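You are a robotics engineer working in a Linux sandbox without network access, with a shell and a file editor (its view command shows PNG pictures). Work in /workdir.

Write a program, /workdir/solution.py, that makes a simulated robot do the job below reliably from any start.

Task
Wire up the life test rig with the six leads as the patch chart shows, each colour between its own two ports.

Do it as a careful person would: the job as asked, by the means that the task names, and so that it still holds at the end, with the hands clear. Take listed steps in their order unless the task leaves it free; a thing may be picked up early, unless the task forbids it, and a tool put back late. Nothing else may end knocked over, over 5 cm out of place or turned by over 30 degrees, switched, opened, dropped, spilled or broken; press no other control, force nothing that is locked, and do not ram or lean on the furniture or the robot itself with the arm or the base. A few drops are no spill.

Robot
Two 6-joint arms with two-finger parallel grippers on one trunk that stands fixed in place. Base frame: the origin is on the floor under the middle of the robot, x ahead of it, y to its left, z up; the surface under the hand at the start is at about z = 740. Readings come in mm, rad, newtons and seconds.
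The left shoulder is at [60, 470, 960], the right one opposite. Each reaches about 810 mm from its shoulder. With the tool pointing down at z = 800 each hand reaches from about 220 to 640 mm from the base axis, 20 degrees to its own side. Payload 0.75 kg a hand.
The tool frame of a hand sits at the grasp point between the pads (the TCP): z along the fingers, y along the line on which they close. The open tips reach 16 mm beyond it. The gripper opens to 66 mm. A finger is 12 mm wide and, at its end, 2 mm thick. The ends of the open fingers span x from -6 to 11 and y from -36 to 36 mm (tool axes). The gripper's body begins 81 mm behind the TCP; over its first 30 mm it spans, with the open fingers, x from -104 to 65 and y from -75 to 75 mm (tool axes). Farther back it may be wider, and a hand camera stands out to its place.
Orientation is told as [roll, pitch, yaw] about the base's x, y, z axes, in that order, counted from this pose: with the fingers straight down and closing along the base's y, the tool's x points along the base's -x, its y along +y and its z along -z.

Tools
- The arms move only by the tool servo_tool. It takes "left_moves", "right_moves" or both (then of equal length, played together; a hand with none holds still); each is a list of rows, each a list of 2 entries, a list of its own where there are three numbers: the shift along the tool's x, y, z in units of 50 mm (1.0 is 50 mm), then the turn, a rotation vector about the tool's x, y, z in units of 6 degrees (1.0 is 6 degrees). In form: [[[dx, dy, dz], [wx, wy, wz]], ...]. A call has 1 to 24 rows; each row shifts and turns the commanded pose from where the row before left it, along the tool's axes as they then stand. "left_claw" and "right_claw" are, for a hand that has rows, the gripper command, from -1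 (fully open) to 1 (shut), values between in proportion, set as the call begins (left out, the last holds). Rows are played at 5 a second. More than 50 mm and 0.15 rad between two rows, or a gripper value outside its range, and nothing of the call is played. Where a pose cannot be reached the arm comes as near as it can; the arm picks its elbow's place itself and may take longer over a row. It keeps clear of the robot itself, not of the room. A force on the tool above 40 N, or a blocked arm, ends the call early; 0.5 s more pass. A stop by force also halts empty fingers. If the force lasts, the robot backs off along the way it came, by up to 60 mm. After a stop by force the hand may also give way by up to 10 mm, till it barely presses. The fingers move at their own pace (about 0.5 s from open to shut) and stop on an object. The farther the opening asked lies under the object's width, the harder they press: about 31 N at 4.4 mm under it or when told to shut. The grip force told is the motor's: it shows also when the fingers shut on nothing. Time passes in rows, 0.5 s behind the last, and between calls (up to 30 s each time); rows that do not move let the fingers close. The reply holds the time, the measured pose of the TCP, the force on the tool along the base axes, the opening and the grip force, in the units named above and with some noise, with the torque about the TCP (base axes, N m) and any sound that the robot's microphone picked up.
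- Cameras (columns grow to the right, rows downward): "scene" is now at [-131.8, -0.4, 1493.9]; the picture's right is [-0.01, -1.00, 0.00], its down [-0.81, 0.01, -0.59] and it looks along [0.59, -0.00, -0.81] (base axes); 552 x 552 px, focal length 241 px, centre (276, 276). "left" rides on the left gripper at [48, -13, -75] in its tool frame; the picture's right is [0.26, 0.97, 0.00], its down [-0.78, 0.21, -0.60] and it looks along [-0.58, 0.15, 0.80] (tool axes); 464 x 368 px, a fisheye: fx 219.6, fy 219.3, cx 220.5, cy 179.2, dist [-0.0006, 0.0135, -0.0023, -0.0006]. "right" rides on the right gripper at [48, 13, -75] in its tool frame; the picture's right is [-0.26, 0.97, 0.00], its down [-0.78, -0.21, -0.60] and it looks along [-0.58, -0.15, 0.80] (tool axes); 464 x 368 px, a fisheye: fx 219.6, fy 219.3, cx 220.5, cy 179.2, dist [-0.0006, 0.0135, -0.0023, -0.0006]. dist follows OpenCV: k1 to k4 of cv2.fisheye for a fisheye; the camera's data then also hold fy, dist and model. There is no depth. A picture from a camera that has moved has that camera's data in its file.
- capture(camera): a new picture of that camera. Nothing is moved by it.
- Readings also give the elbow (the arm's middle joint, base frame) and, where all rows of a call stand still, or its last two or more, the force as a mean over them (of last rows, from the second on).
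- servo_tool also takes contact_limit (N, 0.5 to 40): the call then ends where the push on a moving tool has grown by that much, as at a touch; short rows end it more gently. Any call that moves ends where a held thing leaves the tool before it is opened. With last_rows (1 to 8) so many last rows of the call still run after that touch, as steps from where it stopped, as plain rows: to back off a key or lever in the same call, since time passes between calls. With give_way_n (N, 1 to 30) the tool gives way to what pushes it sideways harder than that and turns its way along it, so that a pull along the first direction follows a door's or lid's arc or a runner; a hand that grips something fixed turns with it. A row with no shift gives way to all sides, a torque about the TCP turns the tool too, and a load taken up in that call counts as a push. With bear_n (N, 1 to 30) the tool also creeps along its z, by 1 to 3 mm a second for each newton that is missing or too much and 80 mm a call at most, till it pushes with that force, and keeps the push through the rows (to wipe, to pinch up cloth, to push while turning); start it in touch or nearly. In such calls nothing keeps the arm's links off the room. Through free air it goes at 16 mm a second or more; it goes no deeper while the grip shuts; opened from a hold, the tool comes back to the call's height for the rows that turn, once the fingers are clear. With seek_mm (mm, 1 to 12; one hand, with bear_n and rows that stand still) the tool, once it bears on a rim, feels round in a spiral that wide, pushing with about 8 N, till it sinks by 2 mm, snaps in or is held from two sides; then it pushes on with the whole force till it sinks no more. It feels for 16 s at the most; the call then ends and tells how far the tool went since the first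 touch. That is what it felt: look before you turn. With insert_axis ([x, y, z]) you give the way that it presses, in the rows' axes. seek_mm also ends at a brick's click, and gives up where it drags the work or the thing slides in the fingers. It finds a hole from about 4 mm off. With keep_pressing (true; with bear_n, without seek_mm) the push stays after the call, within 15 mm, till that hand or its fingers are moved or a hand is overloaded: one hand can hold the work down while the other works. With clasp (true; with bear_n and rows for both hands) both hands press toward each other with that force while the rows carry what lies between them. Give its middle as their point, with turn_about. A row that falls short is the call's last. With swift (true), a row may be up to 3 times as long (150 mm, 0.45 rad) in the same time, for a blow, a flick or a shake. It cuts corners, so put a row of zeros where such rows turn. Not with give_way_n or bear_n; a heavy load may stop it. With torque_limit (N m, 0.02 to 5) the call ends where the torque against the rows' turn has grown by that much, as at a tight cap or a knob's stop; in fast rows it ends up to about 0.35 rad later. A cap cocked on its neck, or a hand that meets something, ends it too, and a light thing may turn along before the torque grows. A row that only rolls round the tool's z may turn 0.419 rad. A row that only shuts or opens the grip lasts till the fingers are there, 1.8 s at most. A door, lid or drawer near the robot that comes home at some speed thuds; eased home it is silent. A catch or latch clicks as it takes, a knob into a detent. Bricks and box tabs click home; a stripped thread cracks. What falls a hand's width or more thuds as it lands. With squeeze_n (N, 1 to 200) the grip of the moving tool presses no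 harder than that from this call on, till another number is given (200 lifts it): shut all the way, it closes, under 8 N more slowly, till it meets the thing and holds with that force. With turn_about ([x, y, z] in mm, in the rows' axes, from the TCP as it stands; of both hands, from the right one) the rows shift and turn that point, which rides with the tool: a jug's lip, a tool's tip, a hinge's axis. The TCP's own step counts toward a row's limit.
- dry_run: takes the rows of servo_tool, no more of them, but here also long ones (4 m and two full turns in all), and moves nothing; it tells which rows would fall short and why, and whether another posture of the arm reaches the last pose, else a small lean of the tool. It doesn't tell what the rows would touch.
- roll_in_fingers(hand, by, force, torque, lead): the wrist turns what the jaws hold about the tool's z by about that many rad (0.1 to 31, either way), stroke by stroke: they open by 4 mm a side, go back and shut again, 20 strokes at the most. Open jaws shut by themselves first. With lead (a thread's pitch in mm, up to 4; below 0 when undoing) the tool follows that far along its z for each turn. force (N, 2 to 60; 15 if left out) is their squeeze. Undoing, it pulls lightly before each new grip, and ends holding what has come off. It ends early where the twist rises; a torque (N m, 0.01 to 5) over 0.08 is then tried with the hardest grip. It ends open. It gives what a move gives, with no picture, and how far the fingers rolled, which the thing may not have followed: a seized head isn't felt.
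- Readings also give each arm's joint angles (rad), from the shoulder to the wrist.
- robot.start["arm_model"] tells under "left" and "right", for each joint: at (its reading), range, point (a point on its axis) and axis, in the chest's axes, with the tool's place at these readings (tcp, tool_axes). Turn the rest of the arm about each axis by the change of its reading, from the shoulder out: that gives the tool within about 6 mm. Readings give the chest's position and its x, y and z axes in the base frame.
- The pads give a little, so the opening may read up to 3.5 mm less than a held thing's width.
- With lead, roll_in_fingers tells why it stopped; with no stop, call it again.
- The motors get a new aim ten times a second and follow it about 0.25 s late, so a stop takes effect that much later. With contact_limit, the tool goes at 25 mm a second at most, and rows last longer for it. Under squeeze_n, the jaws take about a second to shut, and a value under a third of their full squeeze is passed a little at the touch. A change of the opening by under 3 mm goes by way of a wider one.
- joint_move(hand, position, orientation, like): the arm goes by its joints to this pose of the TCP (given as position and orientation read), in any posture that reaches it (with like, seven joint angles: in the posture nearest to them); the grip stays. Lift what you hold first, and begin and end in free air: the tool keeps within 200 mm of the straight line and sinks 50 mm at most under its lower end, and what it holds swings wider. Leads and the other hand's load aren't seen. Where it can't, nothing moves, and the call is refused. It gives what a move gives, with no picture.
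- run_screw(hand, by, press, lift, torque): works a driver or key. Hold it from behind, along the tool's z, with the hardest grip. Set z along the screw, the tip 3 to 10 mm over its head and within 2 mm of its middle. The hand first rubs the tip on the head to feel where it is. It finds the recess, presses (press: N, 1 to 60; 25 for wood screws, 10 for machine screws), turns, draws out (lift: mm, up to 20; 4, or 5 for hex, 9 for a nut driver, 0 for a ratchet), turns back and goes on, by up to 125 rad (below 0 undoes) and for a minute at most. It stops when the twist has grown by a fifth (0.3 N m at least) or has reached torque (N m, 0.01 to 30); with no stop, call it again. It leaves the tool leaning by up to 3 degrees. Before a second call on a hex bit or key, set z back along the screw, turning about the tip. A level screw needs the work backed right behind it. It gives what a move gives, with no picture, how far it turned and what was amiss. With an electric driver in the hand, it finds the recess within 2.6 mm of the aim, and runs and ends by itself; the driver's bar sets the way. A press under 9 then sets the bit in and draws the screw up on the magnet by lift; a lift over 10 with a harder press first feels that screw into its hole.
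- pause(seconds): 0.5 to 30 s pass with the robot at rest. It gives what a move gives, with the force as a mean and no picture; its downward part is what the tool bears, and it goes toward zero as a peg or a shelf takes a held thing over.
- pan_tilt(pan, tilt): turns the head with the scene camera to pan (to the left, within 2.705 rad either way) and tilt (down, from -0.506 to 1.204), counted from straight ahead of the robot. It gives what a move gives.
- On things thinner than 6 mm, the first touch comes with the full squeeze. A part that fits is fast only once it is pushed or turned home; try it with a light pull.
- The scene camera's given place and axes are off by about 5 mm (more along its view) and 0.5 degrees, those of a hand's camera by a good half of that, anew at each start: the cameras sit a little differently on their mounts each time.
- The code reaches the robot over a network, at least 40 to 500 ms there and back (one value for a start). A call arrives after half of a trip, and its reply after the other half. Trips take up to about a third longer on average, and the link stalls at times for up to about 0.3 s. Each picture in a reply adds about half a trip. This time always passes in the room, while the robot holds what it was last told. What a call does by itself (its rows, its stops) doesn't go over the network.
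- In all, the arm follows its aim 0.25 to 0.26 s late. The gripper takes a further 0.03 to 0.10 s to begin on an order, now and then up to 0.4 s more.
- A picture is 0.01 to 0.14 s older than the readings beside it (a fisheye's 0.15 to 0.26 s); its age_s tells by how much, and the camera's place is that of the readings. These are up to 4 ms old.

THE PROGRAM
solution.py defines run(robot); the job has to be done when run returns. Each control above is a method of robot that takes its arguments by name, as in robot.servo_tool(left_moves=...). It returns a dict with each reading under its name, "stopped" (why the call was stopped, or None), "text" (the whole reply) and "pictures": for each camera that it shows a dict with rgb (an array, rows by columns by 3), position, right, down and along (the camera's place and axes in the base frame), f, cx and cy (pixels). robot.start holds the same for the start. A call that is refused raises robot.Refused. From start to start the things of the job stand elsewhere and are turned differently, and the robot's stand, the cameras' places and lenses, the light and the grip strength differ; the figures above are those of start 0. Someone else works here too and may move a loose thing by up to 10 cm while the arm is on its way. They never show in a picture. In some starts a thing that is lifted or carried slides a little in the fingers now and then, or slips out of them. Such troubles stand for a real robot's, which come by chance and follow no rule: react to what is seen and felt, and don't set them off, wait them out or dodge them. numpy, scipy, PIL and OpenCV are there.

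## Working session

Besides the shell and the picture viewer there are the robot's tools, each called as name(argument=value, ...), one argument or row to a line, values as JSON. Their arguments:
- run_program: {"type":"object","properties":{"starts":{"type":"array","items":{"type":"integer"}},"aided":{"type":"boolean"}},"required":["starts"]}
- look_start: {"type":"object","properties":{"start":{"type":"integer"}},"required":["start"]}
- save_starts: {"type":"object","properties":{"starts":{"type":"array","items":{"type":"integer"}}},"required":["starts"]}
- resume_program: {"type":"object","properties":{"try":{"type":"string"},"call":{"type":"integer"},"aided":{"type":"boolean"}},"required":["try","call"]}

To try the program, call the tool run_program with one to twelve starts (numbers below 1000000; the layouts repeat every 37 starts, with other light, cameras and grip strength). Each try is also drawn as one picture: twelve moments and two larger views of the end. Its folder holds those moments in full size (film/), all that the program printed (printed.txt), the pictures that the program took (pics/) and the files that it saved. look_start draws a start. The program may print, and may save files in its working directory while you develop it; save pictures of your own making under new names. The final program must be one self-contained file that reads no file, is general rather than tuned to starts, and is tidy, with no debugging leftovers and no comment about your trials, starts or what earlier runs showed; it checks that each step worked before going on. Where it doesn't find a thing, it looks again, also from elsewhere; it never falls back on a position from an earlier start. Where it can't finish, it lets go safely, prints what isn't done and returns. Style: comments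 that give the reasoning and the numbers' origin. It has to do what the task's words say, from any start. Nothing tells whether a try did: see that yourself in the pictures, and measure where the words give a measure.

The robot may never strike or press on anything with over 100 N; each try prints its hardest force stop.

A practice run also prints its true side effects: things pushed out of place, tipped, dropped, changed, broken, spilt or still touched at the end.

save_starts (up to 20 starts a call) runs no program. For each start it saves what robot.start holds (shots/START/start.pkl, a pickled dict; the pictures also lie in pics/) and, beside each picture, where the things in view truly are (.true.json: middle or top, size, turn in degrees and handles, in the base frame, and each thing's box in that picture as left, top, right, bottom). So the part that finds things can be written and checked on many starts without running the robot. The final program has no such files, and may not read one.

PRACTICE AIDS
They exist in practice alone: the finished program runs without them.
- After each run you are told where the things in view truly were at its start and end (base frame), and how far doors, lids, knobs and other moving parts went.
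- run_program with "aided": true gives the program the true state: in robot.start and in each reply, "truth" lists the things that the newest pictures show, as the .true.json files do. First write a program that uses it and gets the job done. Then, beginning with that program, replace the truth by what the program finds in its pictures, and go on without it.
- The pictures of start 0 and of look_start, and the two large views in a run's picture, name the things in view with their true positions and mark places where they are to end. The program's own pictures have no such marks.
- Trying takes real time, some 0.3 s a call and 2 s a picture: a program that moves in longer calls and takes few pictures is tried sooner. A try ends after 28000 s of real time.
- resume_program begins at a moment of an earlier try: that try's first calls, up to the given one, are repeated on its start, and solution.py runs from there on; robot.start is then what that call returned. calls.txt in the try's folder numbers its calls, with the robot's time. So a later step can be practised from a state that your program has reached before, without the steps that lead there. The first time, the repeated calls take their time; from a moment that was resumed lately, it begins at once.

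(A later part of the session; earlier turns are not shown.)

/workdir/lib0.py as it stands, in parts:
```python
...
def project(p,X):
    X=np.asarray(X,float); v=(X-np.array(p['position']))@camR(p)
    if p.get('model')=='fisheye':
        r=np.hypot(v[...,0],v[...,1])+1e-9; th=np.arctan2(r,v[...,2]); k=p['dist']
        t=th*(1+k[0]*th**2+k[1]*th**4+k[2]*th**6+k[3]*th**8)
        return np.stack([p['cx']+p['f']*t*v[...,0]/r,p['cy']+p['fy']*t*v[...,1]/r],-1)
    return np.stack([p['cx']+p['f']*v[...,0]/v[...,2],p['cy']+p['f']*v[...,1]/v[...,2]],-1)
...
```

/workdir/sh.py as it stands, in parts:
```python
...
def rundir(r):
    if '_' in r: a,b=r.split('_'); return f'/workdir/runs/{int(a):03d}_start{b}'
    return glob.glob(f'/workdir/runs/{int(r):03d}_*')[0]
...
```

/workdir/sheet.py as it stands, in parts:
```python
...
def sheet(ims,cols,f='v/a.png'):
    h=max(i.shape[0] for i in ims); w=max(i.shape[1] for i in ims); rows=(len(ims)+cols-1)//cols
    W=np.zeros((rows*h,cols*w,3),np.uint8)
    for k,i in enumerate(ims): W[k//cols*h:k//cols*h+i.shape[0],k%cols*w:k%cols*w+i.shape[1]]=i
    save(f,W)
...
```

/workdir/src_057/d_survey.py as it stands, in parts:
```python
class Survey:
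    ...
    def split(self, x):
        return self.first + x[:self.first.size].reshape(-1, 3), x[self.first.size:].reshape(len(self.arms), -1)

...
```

```bash
cd /workdir; ls runs/057_start363 | head; ls runs/057_start363/pics | wc -l; ls runs/057_start363/pics | head -8; head -c 1500 runs/057_start363/calls.txt; cat sh.py; cat dev.py | head -80
```

```text
calls.txt
film
film.png
pics
printed.txt
solution.py
466
000_left.json
000_left.png
000_right.json
000_right.png
000_scene.json
000_scene.png
006_scene.json
006_scene.png
1 2.1 s joint_move
2 3.9 s joint_move
3 5.4 s pan_tilt
4 6.8 s pause
5 7.1 s capture
6 11.8 s pan_tilt
7 13.2 s pause
8 13.6 s capture
9 15.7 s pan_tilt
10 17.1 s pause
11 17.5 s capture
12 21.9 s servo_tool
13 23.0 s servo_tool
14 23.4 s capture
15 27.2 s servo_tool
16 28.3 s servo_tool
17 28.7 s capture
18 33.9 s servo_tool
19 35.0 s servo_tool
20 35.4 s capture
21 41.5 s servo_tool
22 43.8 s servo_tool
23 44.9 s servo_tool
24 45.3 s capture
25 51.5 s servo_tool
26 56.0 s servo_tool
27 57.1 s servo_tool
28 57.5 s capture
29 61.2 s servo_tool
30 62.3 s servo_tool
31 62.7 s capture
32 68.0 s servo_tool
33 69.1 s servo_tool
34 69.5 s capture
35 75.8 s servo_tool
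36 78.4 s servo_tool
37 79.5 s servo_tool
38 79.8 s capture
39 86.6 s servo_tool
40 87.6 s servo_tool
41 88.0 s capture
42 92.1 s servo_tool
43 93.2 s servo_tool
44 93.6 s capture
45 99.8 s servo_tool
46 100.8 s servo_tool
47 101.2 s capture
48 102.9 s servo_tool
49 104.2 s servo_tool
50 105.5 s servo_tool
51 106.5 s servo_tool
52 107.8 s servo_tool
53 109.1 s servo_tool
54 114.8 s servo_tool
55 118.9 s servo_tool
56 119.3 s capture
57 125.3 s servo_tool
58 127.5 s servo_tool
59 127.9 s capture
60 134.0 s servo_tool
61 135.0 s servo_tool
62 136.3 s servo_tool
63 137.6 s servo_tool
64 139.0 s servo_tool
65 140.1 s servo_tool
66 141.4 s servo_tool
67 143.2 s servo_tool
68 148.7 s servo_tool
69 152.2 s servo_tool
70 153.2 s servo_tool
71 153.6 s capture
72 156.1 s servo_tool
73 157.2 s servo_tool
74 157.5 s capture
75 159import sys,glob,pickle,cv2,numpy as np
from sheet import sheet
def rundir(r):
    if '_' in r: a,b=r.split('_'); return f'/workdir/runs/{int(a):03d}_start{b}'
    return glob.glob(f'/workdir/runs/{int(r):03d}_*')[0]
def pics(r):
    out=[]
    for n in sorted(glob.glob((r if r.startswith(('/','runs')) else rundir(r))+'/pics*.pkl')):
        f=open(n,'rb')
        while True:
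            try: out.append(pickle.load(f))
            except Exception: break
    return out
def dec(p): p=dict(p); p['rgb']=cv2.imdecode(p['rgb'],1); return p
if __name__=='__main__':
    from lib0 import project
    sc=float(sys.argv[1]); cols=int(sys.argv[2]); ims=[]
    for a in sys.argv[3:]:
        if '_' in a: P=pics(a); r=a; continue
        for i in (range(*map(int,a.split(':'))) if ':' in a else [int(a)]):
            if i>=len(P): break
            p=dec(P[i]); im=p['rgb']
            if p['cam']=='scene':
                c=project(p,[400,50,780]).astype(int); im=cv2.resize(im[c[1]-95:c[1]+55,c[0]-95-30:c[0]+95+30],(464,int(464*150/250)),interpolation=cv2.INTER_CUBIC)
            else: im=im[::-1,::-1]
            im=cv2.resize(im,None,fx=sc,fy=sc,interpolation=cv2.INTER_CUBIC)
            cv2.putText(im,f"{r} {i%len(P)} {p['cam'][0]} {p['tag']}",(5,14),0,0.5,(255,255,0),2); ims.append(im)
    sheet(ims,cols)
import sys,time,pickle,glob,os,traceback
for f in sorted(glob.glob('/workdir/src/*.py')):
    exec(compile(open(f).read(),f,'exec'))
np.set_printoptions(precision=2,suppress=True,linewidth=250)
PN={'sample':['EARTH','FEED','A','B','C'],'battery':['EARTH','POS','NEG'],'counter':['COM','1','2','3']}
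def mk(): return [Box(*f) for f in BOXES]
def fmt(a):
    if isinstance(a,np.ndarray): return '('+' '.join(('%.0f' if abs(x)>=50 else '%.1f' if abs(x)>=3 else '%.2f')%x for x in a.ravel())+')'
    if isinstance(a,(list,tuple)): return '['+' '.join(map(fmt,a))+']'
    if isinstance(a,(float,np.floating)): return '%.2f'%a
    return str(a)
class Cap(BaseException): pass
L=None
def note(*a):
    if L is None: return
    if a[0]=='plan': L.now=a[1]
    if a[0]=='==': L.keep()
    L.say(*a)
def tag(t,grip=None):
    if L is not None: L.tag,L.grip=t,grip
class DevLink(Link):
    def __init__(s,robot,cap=1e9):
        super().__init__(robot); s.n=0; s.k=0; s.tag=''; s.grip=None; s.now=''; s.f=open('log.txt','w'); s.pf=open('pics.pkl','wb'); s.cell=None; s.cap=cap
    def say(s,*a): print(*map(fmt,a),file=s.f,flush=True)
    def keep(s):
        c=s.cell
        st=dict(arms=[(a.error,a.lead,a.aim,a.shoulder) for a in c.arms],boxes=[b.pose for b in c.bench.boxes],chart=c.bench.chart,
                sockets=[(x.colour,x.filled) for x in c.bench.sockets],shift=c.head_shift,front=c.front,parked=[a in c.parked for a in c.arms])
        pickle.dump(st,open(f'state{s.n}.pkl','wb'))
    def call(s,name,**k):
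        if s.readings['clock']>s.cap: raise Cap()
        r=super().call(name,**k); s.n+=1
        if 'left_position' in r:
            ex=[l[:150] for l in r['text'].split('\n') if l.startswith('heard') or 'out of reach' in l]
            if 'squeeze_n' in k: ex+=[r['left_grasp_force'],r['right_grasp_force']]
            for h in('left','right'):
                if h+'_moves' in k or k.get('hand')==h:
                    s.say(f"    #{s.n} [{r['clock']}] {h[0]} n={len(k.get(h+'_moves',[]))}",np.array(r[h+'_position']),'F',np.array(r[h+'_ft_force']).round(),'op',r[h+'_opening'],('STOP '+r['stopped'][:110]) if r['stopped'] else '',ex or '')
        if name=='capture':
            p=dict(r['pictures'][k['camera']]); p['tag']=s.tag; p['cam']=k['camera']; p['truth']=r.get('truth'); p['state']={a:b for a,b in s.readings.items() if a not in('pictures','truth','text','arm_model')}
            c=s.cell; p['extra']=None
            if c:
                p['boxes']=[b.pose.copy() for b in c.bench.boxes]; p['chart']=c.bench.chart; p['filled']=[x.filled for x in c.bench.sockets]; p['job']=s.now
                if k['camera']=='scene': v=View(p).moved(c.head_shift)
                else:
                    a=c.arms[k['camera']=='right']; v=a.view(p); p['pose']=a.pose()
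                    if s.grip: p['extra']=((s.now or 'red').split()[0],*a.pose(),s.grip.tip.copy(),s.grip.lean)
                p['view']=(v.position,v.axes)
            p['rgb']=cv2.imencode('.png',p['rgb'])[1]; pickle.dump(p,s.pf); s.pf.flush()
            if s.k%100==99: s.pf=open(f'pics{s.k//100+1}.pkl','wb')
            s.say(f'    #{s.n} pic',s.k,k['camera'],s.tag); s.k+=1; s.tag=''; s.grip=None
        return r
def restore(cell,state):
    st=pickle.load(open(state,'rb'))
    for a,x,p in zip(cell.arms,st['arms'],st['parked']):
        a.error,a.lead,a.aim,a.shoulder=x
        if p: cell.parked.add(a)
    for b,x in zip(cell.bench.boxes,st['boxes']): b.pose=x
    for b,x in zip(cell.bench.sockets,st['sockets']):
        b.colour,b.filled=x[:2]
    cell.bench.chart,cell.head_shift,cell.front=st['chart'],st['shift'],st['front']; cell.bench.rebuild()
def go(robot,cap=1e9,state=None,todo=None):
    global L
    L=link=DevLink(robot,cap); t=time.process_time()
    if 'arm_model' not in link.readings: link.readings=dict(link.readings,arm_model=pickle.load(open('/workdir/shots/0/start.pkl','rb'))['arm_model'])
    cell=link.cell=Cell(link,mk())
    try:
        if state: restore(cell,state)
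        else: cell.prepare()
        (todo or Job.work)(Job(cell))
    except Cap: link.say('CAP')
    except BaseException: link.say('CRASH',traceback.format_exc())
    n=sum(x.filled for x in cell.bench.sockets)
    link.say('END',n,'t',link.readings['clock'],'cpu',time.process_time()-t)
    print('filled',n)
```

View /workdir/runs/057_start363/film.png

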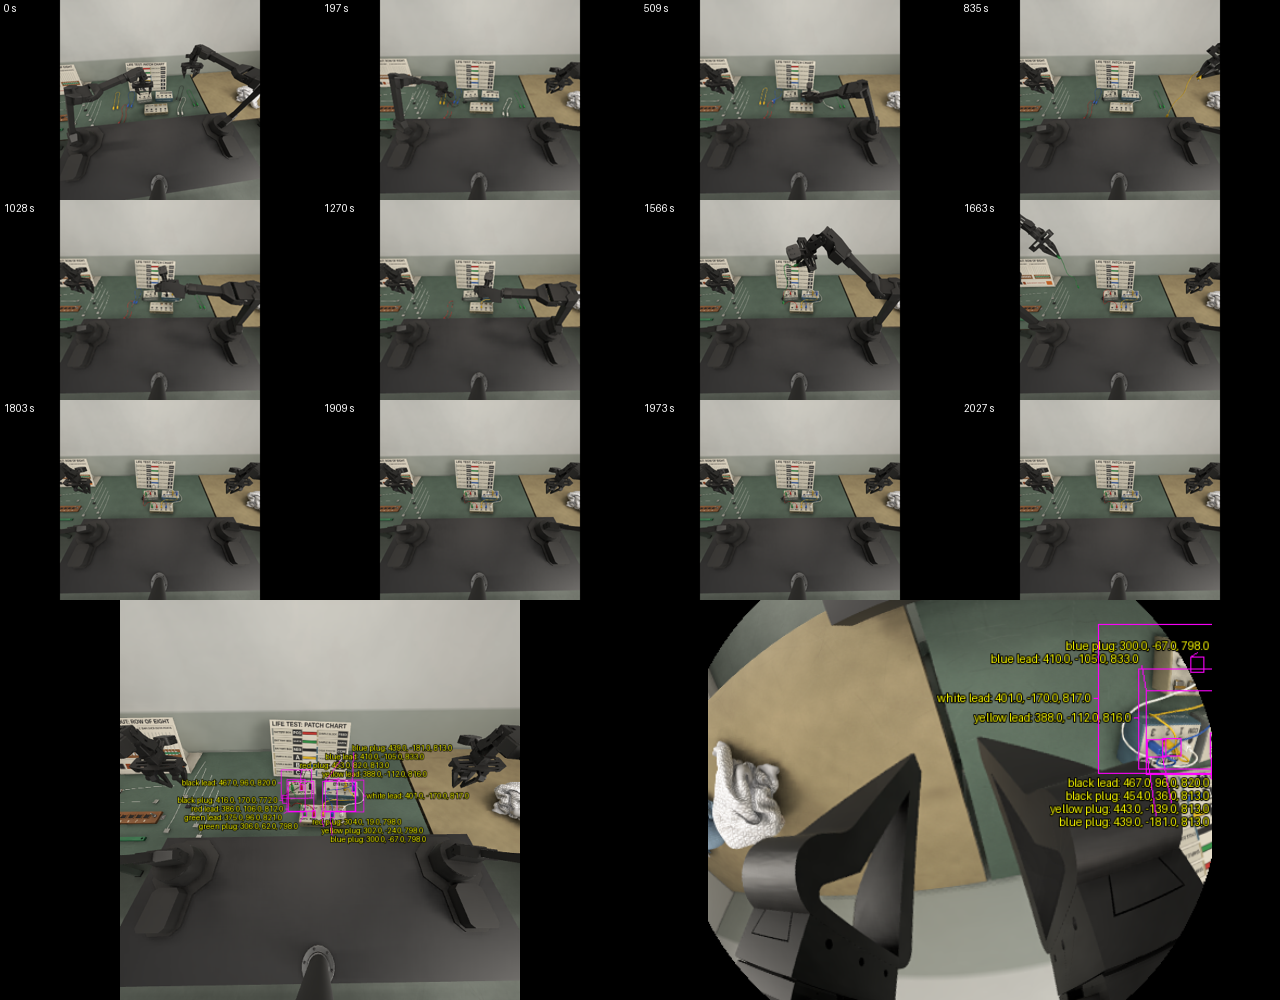

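```bash
cd /workdir && cat sheet.py; cat runs/057_start363/pics/006_scene.json; echo; cat > sp.py <<'E'
# sp.py SCALE COLS RUN_START a:b ... [s|h]: pictures of a final-build run by call number
import sys,glob,json,cv2,os,numpy as np
from sheet import sheet
from sh import rundir
def load(f):
    p=json.load(open(f[:-3]+'json')); p['rgb']=cv2.imread(f)[...,::-1].copy(); return p
def files(r): return sorted(glob.glob(rundir(r)+'/pics/*.png'),key=lambda f:int(os.path.basename(f).split('_')[0]))
if __name__=='__main__':
    from lib0 import project
    sc=float(sys.argv[1]); cols=int(sys.argv[2]); ims=[]; only=None; W=150
    for a in sys.argv[3:]:
        if '_' in a: F=files(a); r=a; continue
        if a in('s','h','a'): only=a if a!='a' else None; continue
        if a[0]=='w': W=int(a[1:]); continue
        lo,hi=map(int,a.split(':')) if ':' in a else (int(a),int(a))
        for f in F:
            n=int(os.path.basename(f).split('_')[0]); cam=os.path.basename(f).split('_')[1][0]
            if not lo<=n<=hi or only=='s' and cam!='s' or only=='h' and cam=='s': continue
            p=load(f); im=p['rgb']
            if cam=='s':
                c=project(p,[400,50,780]).astype(int); H=int(W*368/464); im=cv2.resize(im[max(c[1]-H-20,0):c[1]+H-20,max(c[0]-W,0):c[0]+W],(464,368),interpolation=cv2.INTER_CUBIC)
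            else: im=im[::-1,::-1]
            im=cv2.resize(im,None,fx=sc,fy=sc,interpolation=cv2.INTER_CUBIC)
            cv2.putText(im,f"{r} {n} {cam} "+('' if cam=='s' else str(np.round(p['position']).astype(int))),(5,14),0,0.5,(255,255,0),2); ims.append(im)
    print(len(ims)); sheet(ims,cols)
E
python sp.py 0.75 4 57_363 38:200; ls runs/057_start363/pics/*.png | sed 's/.*\///;s/.png//' | sort -n | tr '\n' ' '
```

```text
import sys,glob
from lib0 import *
def last(): return sorted(glob.glob('/workdir/runs/*'),key=lambda s:int(s.split('/')[-1].split('_')[0]))[-1]
def load(run=None):
    if run is None or run=='-': run=last()
    elif not run.startswith('/'): run=glob.glob(f'/workdir/runs/{int(run):03d}_*')[0]
    return pickle.load(open(run+'/log.pkl','rb'))
def sheet(ims,cols,f='v/a.png'):
    h=max(i.shape[0] for i in ims); w=max(i.shape[1] for i in ims); rows=(len(ims)+cols-1)//cols
    W=np.zeros((rows*h,cols*w,3),np.uint8)
    for k,i in enumerate(ims): W[k//cols*h:k//cols*h+i.shape[0],k%cols*w:k%cols*w+i.shape[1]]=i
    save(f,W)
if __name__=='__main__':
    log,pics=load(sys.argv[1]); sc=float(sys.argv[2]); cols=int(sys.argv[3])
    idx=[]
    for a in sys.argv[4:]:
        idx+=list(range(*map(int,a.split(':')))) if ':' in a else [int(a)]
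    ims=[]
    for i in idx:
        if i>=len(pics): break
        im=pics[i]['rgb']
        if pics[i]['cam']=='scene':
            c=project(pics[i],[450,0,780]).astype(int); im=cv2.resize(im[max(0,c[1]-110):max(0,c[1]-110)+184,max(0,c[0]-116):max(0,c[0]-116)+232],None,fx=2,fy=2,interpolation=cv2.INTER_CUBIC)
        else: im=im[::-1,::-1]
        im=cv2.resize(im,None,fx=sc,fy=sc,interpolation=cv2.INTER_CUBIC)
        cv2.putText(im,f"{i} {pics[i]['cam']} {pics[i]['tag']}",(5,18),0,0.55,(255,255,0),2); ims.append(im)
    sheet(ims,cols)
{"position": [-131.7, 0.1, 1494.1], "right": [0.0012, -1.0, 0.0], "down": [-0.8082, -0.001, -0.5889], "along": [0.5889, 0.0007, -0.8082], "f": 242.3, "cx": 276.0, "cy": 276.0, "age_s": 0.069}
33
000_left 000_right 000_scene 006_scene 010_scene 013_scene 017_left 021_left 025_left 030_left 036_right 040_right 044_right 049_right 053_scene 057_right 061_right 072_scene 076_scene 091_left 094_left 104_scene 106_scene 117_left 121_left 130_left 133_scene 135_scene 138_left 143_left 153_left 161_left 163_scene 166_left 169_left 173_left 176_left 179_left 183_left 185_scene 188_left 191_left 194_left 198_left 201_left 204_left 207_scene 210_left 213_left 217_left 220_left 223_left 226_left 229_scene 232_left 235_left 238_left 242_left 245_left 248_left 250_scene 253_left 256_left 259_left 263_left 266_left 269_left 271_scene 274_right 277_right 285_right 288_scene 290_scene 294_right 297_right 309_right 316_right 319_right 336_right 339_right 357_right 360_right 369_right 373_right 376_right 391_right 397_scene 400_left 403_left 412_scene 414_scene 426_left 429_left 438_scene 440_scene 451_left 457_right 465_scene 467_scene 478_right 481_right 489_right 493_scene 495_scene 499_right 504_right 507_scene 509_scene 519_right 522_right 530_right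 534_scene 537_scene 541_right 544_right 553_right 560_right 565_right 567_scene 570_right 573_right 589_right 592_right 600_right 605_right 609_right 620_right 626_scene 629_left 632_left 641_scene 643_scene 655_left 660_right 668_scene 670_scene 681_right 684_right 692_right 695_scene 697_scene 701_right 705_right 716_right 723_right 726_right 734_right 739_right 743_right 753_right 759_scene 762_left 765_left 773_left 775_scene 777_scene 781_left 785_left 789_left 796_left 807_left 814_left 817_left 826_left 830_left 833_left 837_left 847_left 855_scene 858_right 861_right 870_scene 873_scene 885_left 887_scene 890_right 893_right 901_scene 903_scene 914_left 917_left 925_scene 927_scene 938_left 941_left 949_left 951_scene 953_scene 957_left 960_left 970_left 977_left 980_left 996_left 999_left 1006_left 1015_left 1019_left 1023_left 1031_left 1040_scene 1041_scene 1044_left 1047_left 1049_scene 1052_left 1055_left 1065_scene 1068_left 1071_left 1073_scene 1076_left 1080_left 1093_scene 1096_left 1099_left 1108_scene 1109_scene 1112_left 1115_left 1117_scene 1120_left 1123_left 1125_scene 1128_left 1131_left 1133_scene 1136_left 1139_left 1141_scene 1144_left 1147_left 1149_scene 
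```

View /workdir/v/a.png

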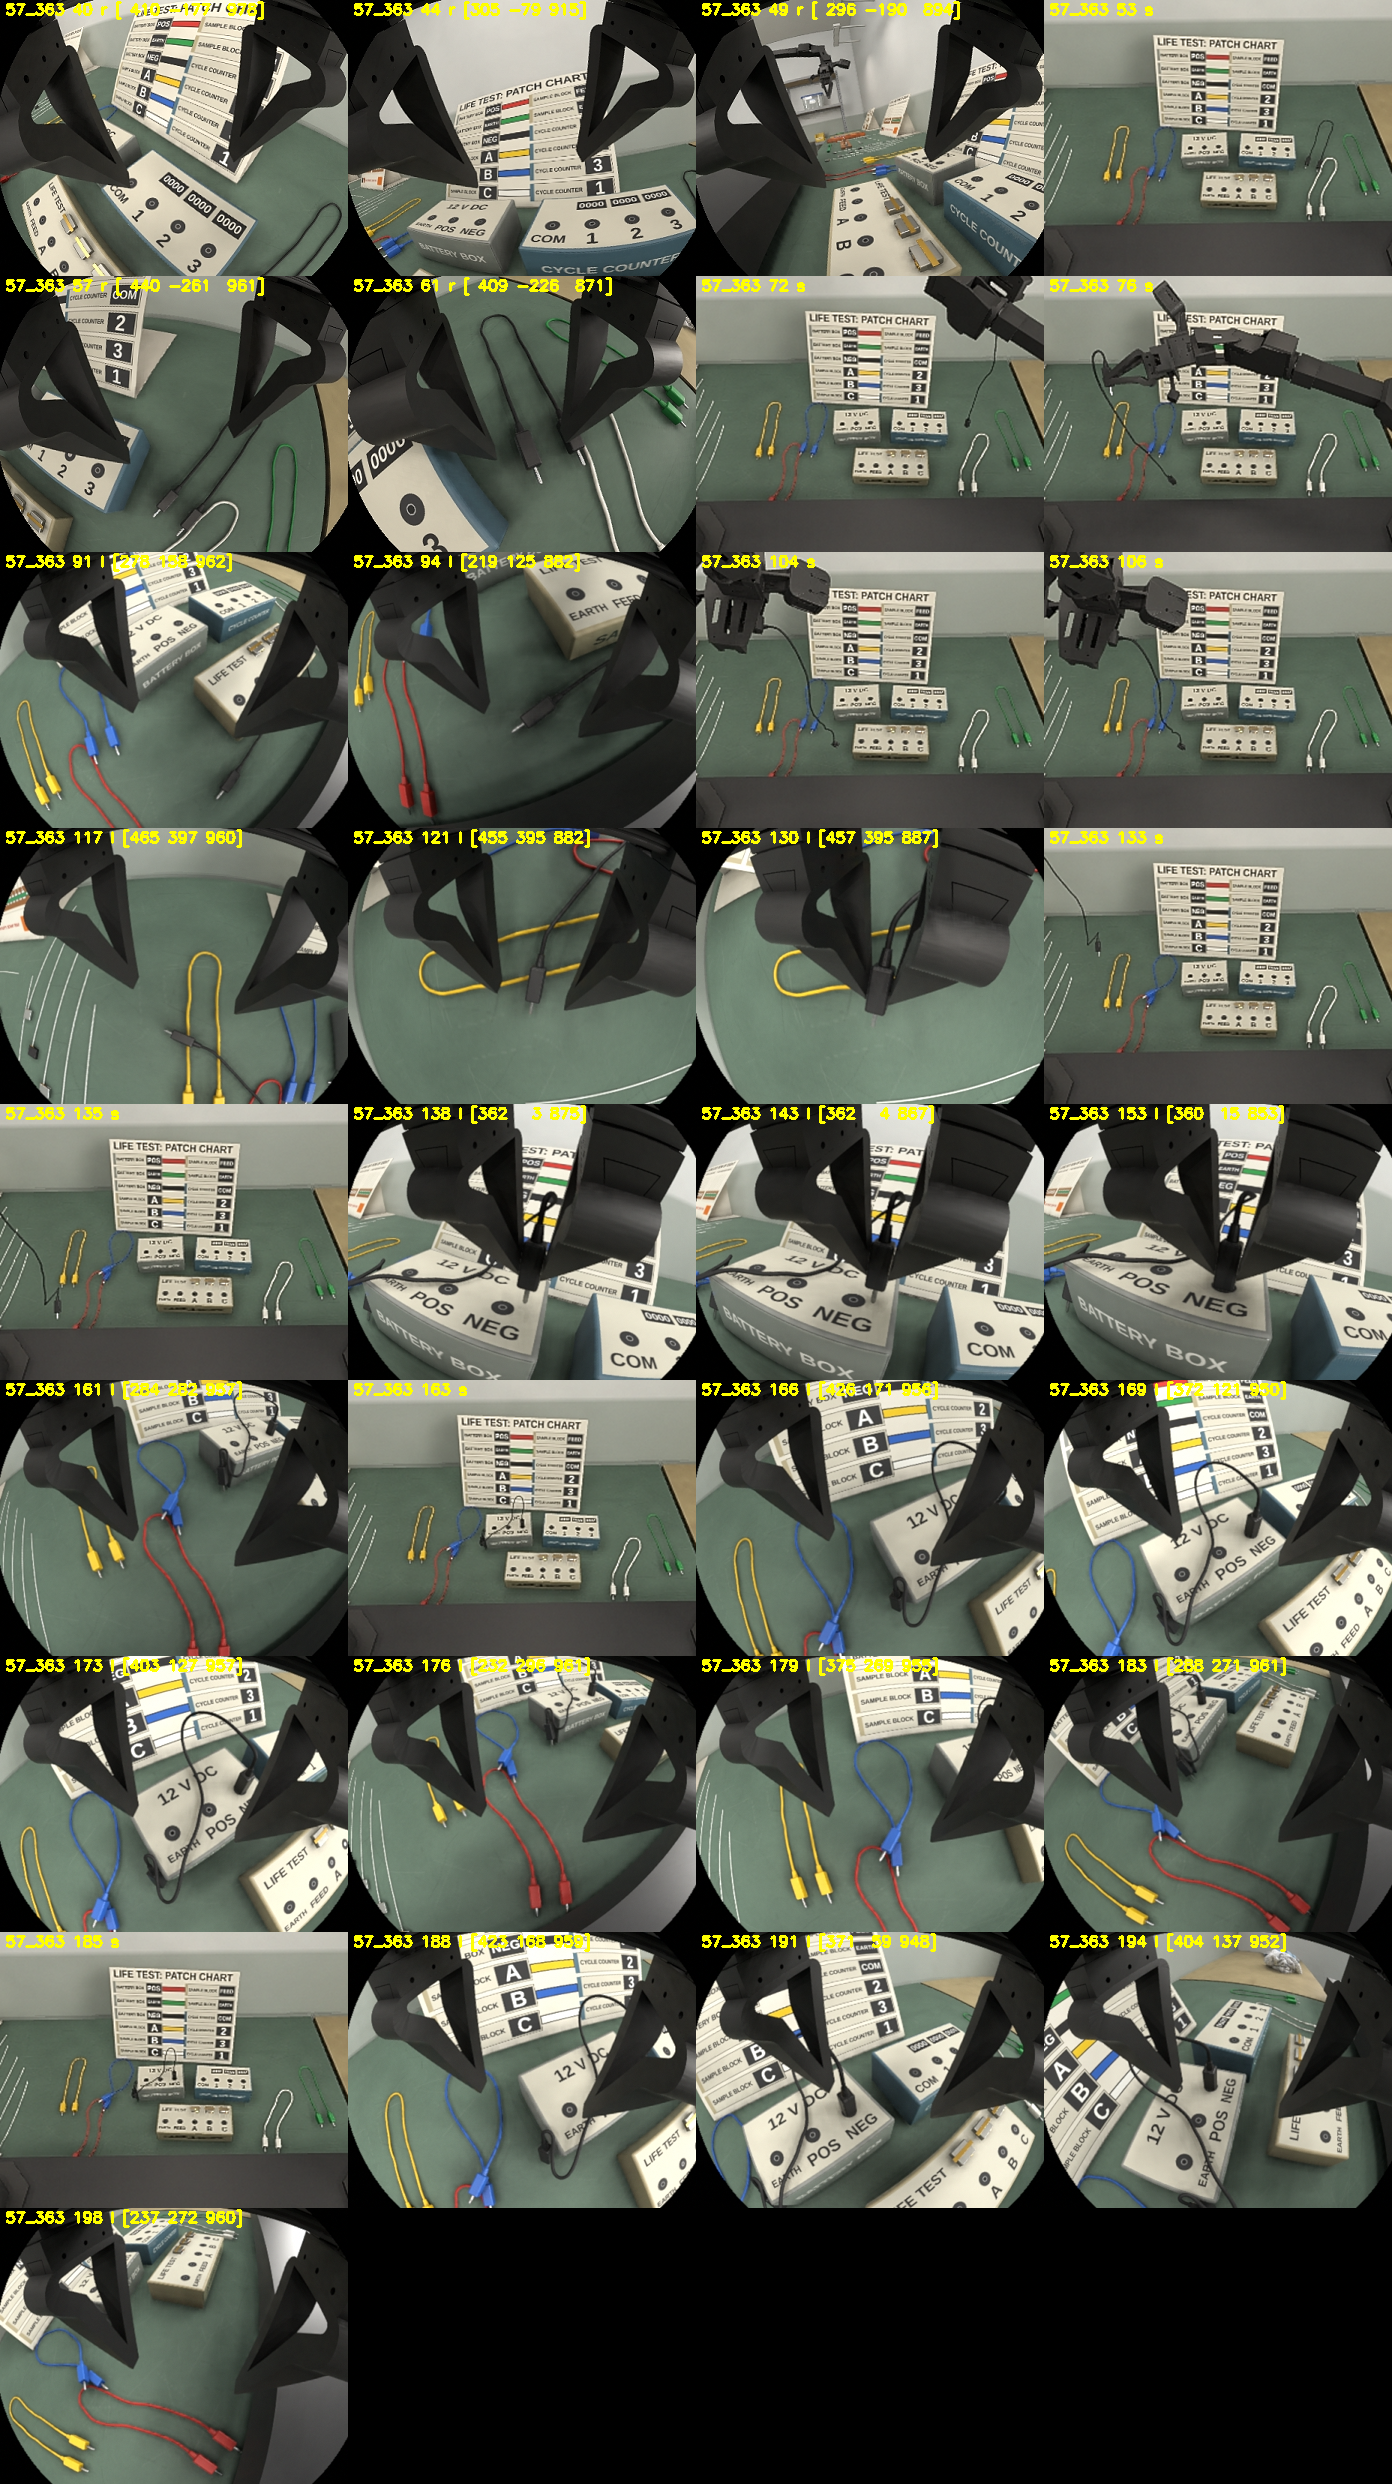

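```bash
cd /workdir && for s in 263 270; do ls runs/057_start$s/pics/*.png | sed 's/.*\///;s/.png//;s/_left/l/;s/_right/r/;s/_scene/S/' | sort -n | tr '\n' ' '; echo; echo; done; python sp.py 0.6 6 57_263 s 50:1300
```

```text
000S 000l 000r 006S 010S 013S 017l 020l 024l 029l 035r 038r 042r 047r 050S 054r 057r 068S 070S 086l 089l 100S 102S 114l 117l 126l 128S 130S 133l 136l 153l 161l 163S 166l 169l 187l 190l 198l 210l 214l 222l 227l 231l 241l 247S 250r 253r 261r 264S 266S 270r 274r 286r 293r 297r 305r 309r 314r 324r 331S 334l 337l 347l 351S 353S 367r 369S 372l 375l 384S 386S 399r 403r 412S 414S 426r 431r 439r 441S 443S 447r 450r 454r 462r 473r 480r 482S 485r 488r 510S 513l 516l 519l 523l 527r 530r 534r 538r 540S 543r 546r 548S 551r 554r 557r 566S 569r 572r 575r 578r 581r 584S 587r 590r 593r 596r 600r 602S 605l 608l 616S 618S 631r 634r 643S 645S 656r 659r 667r 669S 671S 675r 678r 682r 689r 699r 708r 711r 719r 723r 726r 736r 742S 745l 748l 756l 758S 760S 764l 768l 778l 785l 788l 796l 800l 804l 815l 821S 824r 827r 836S 838S 850r 855l 864S 866S 877l 880l 888l 890S 892S 896l 900l 913l 920l 923l 931l 935l 939l 951l 957S 958S 961r 964r 967r 970r 973r 976r 978S 981r 984r 987r 990r 993r 996r 998S 1001r 1004r 1008r 1010S 1013r 1016r 1020r 1029S 1032r 1035r 1038r 1041r 1044r 1047r 1055r 1065S 1068r 1071r 1087r 1090r 1098r 1102r 1105r 1116r 1122S 1123S 1126r 1129r 1132r 1135r 1138r 1141r 1143S 1146r 1149r 1152r 1155r 1158r 1161r 1163S 1166r 1169r 1172r 1175r 1178r 1181r 1183S 1186r 1189r 1192r 1195r 1198r 1201r 1203S 1206r 1209r 1212r 1215r 1218r 1221r 1223S 

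000S 000l 000r 006S 010S 013S 016l 020l 024l 029l 035r 038r 042r 047r 050S 054r 057r 068S 070S 087l 090l 099S 101S 114l 117l 126l 130S 132S 136l 141l 151l 159l 162l 179l 183l 191l 196l 200l 204l 213l 217l 227l 235l 241S 244r 247r 255r 258S 260S 264r 268r 281r 289r 292r 309r 312r 320r 324r 329r 350r 362r 365r 373r 377r 383r 393r 399S 402l 405l 413S 415S 428r 432r 441S 443S 454r 458r 467r 469S 471S 474r 479r 482r 491r 499r 502r 510r 514r 518r 531r 537S 540l 543l 552S 554S 567r 570r 580S 582S 593r 596r 604r 606S 608S 611r 614r 619r 628r 635r 638r 655r 658r 666r 670r 673r 684r 690S 693l 696l 706l 716l 726l 737S 740S 751l 754l 756S 759l 762l 764S 767l 770l 773l 775S 778l 781l 784l 792l 795S 797S 801l 804S 806S 819l 822l 830l 833S 835S 839l 842l 846l 850l 857l 868l 876l 880l 885l 887S 890l 893l 896l 900l 904r 907r 910r 913r 915S 918r 921r 930S 932S 944r 948l 955l 965S 968l 971l 974l 978l 982r 985r 988r 991r 993S 994S 995S 996S 997S 998S 1001l 1004l 1012l 1015S 1017S 1021l 1024l 1028l 1032l 1044l 1052l 1055l 1059l 1061S 1064l 1067l 1069S 1072l 1075l 1078l 1081l 1083S 1086l 1089l 1091S 1094l 1097l 1100l 1103l 1106l 1109l 1118S 1119S 1120S 1121S 1122S 1123S 1124S 1127l 1130l 1133l 1136l 1145S 1148l 1151l 1160S 1163l 1166l 1175S 1178l 1181l 1190S 1193l 1196l 1212l 1216l 1219S 1220S 1221S 1222S 1223S 1224S 

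58
```

View /workdir/v/a.png

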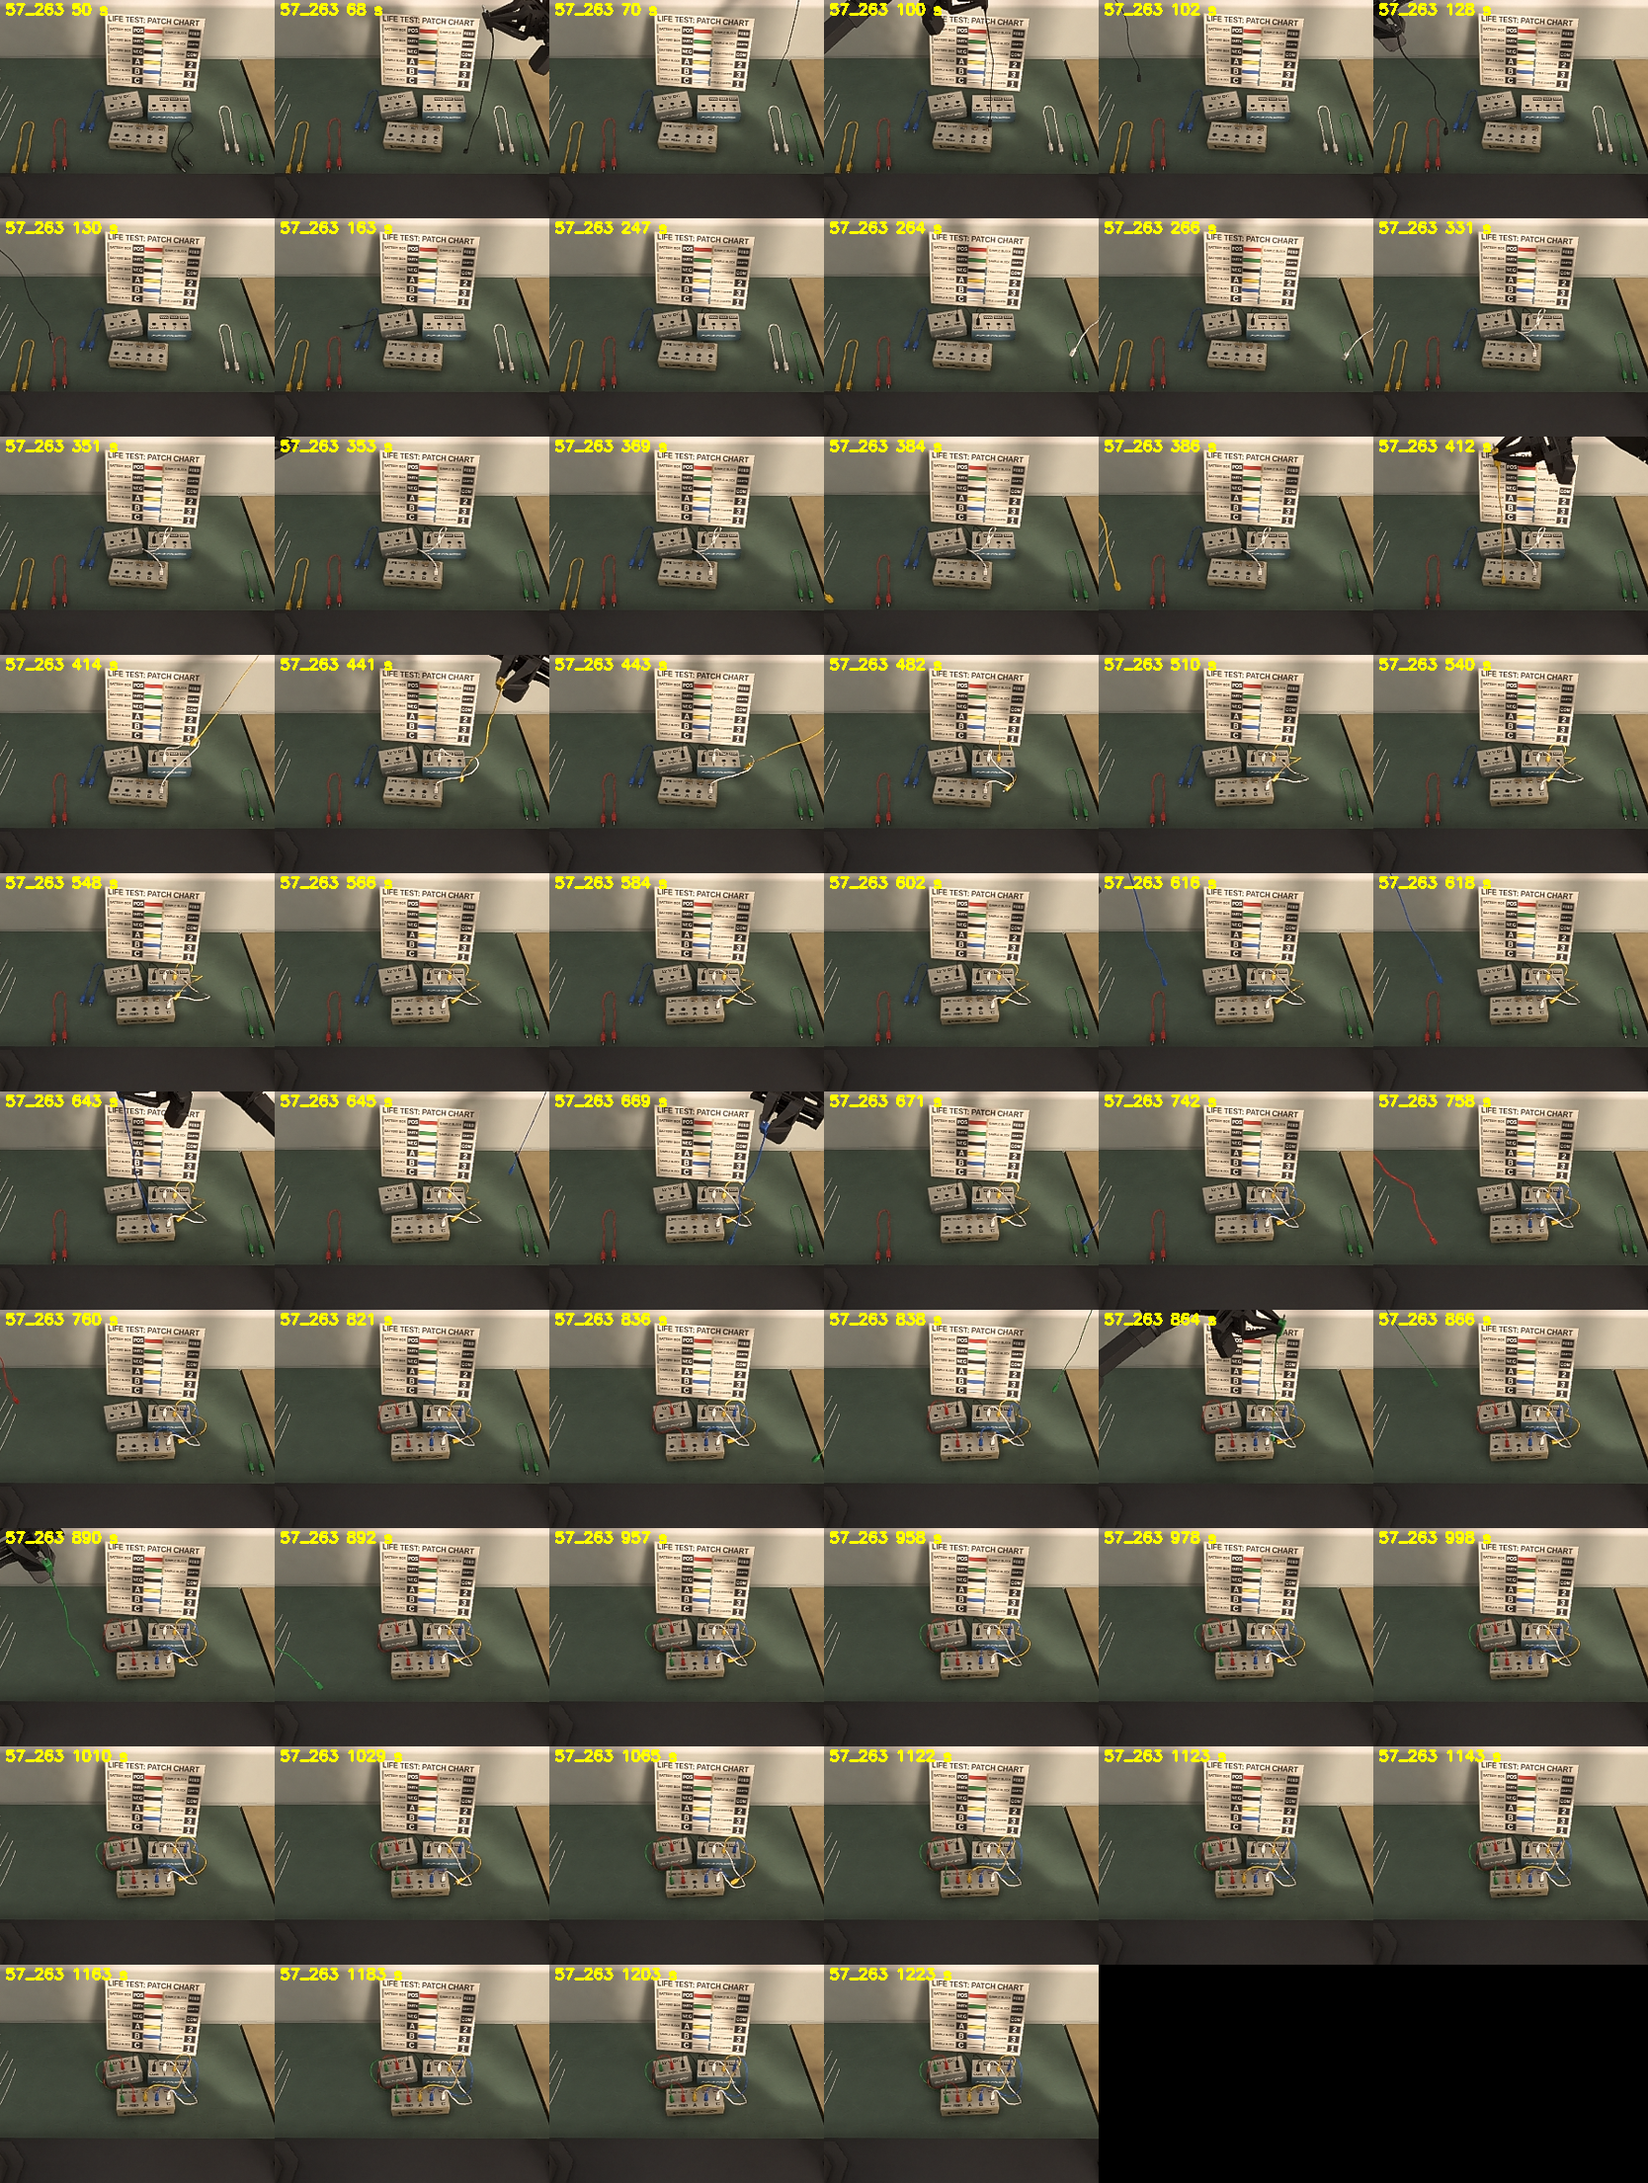

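```bash
cd /workdir && python sp.py 0.62 6 57_270 w190 690:887 915:965
```

```text
51
```

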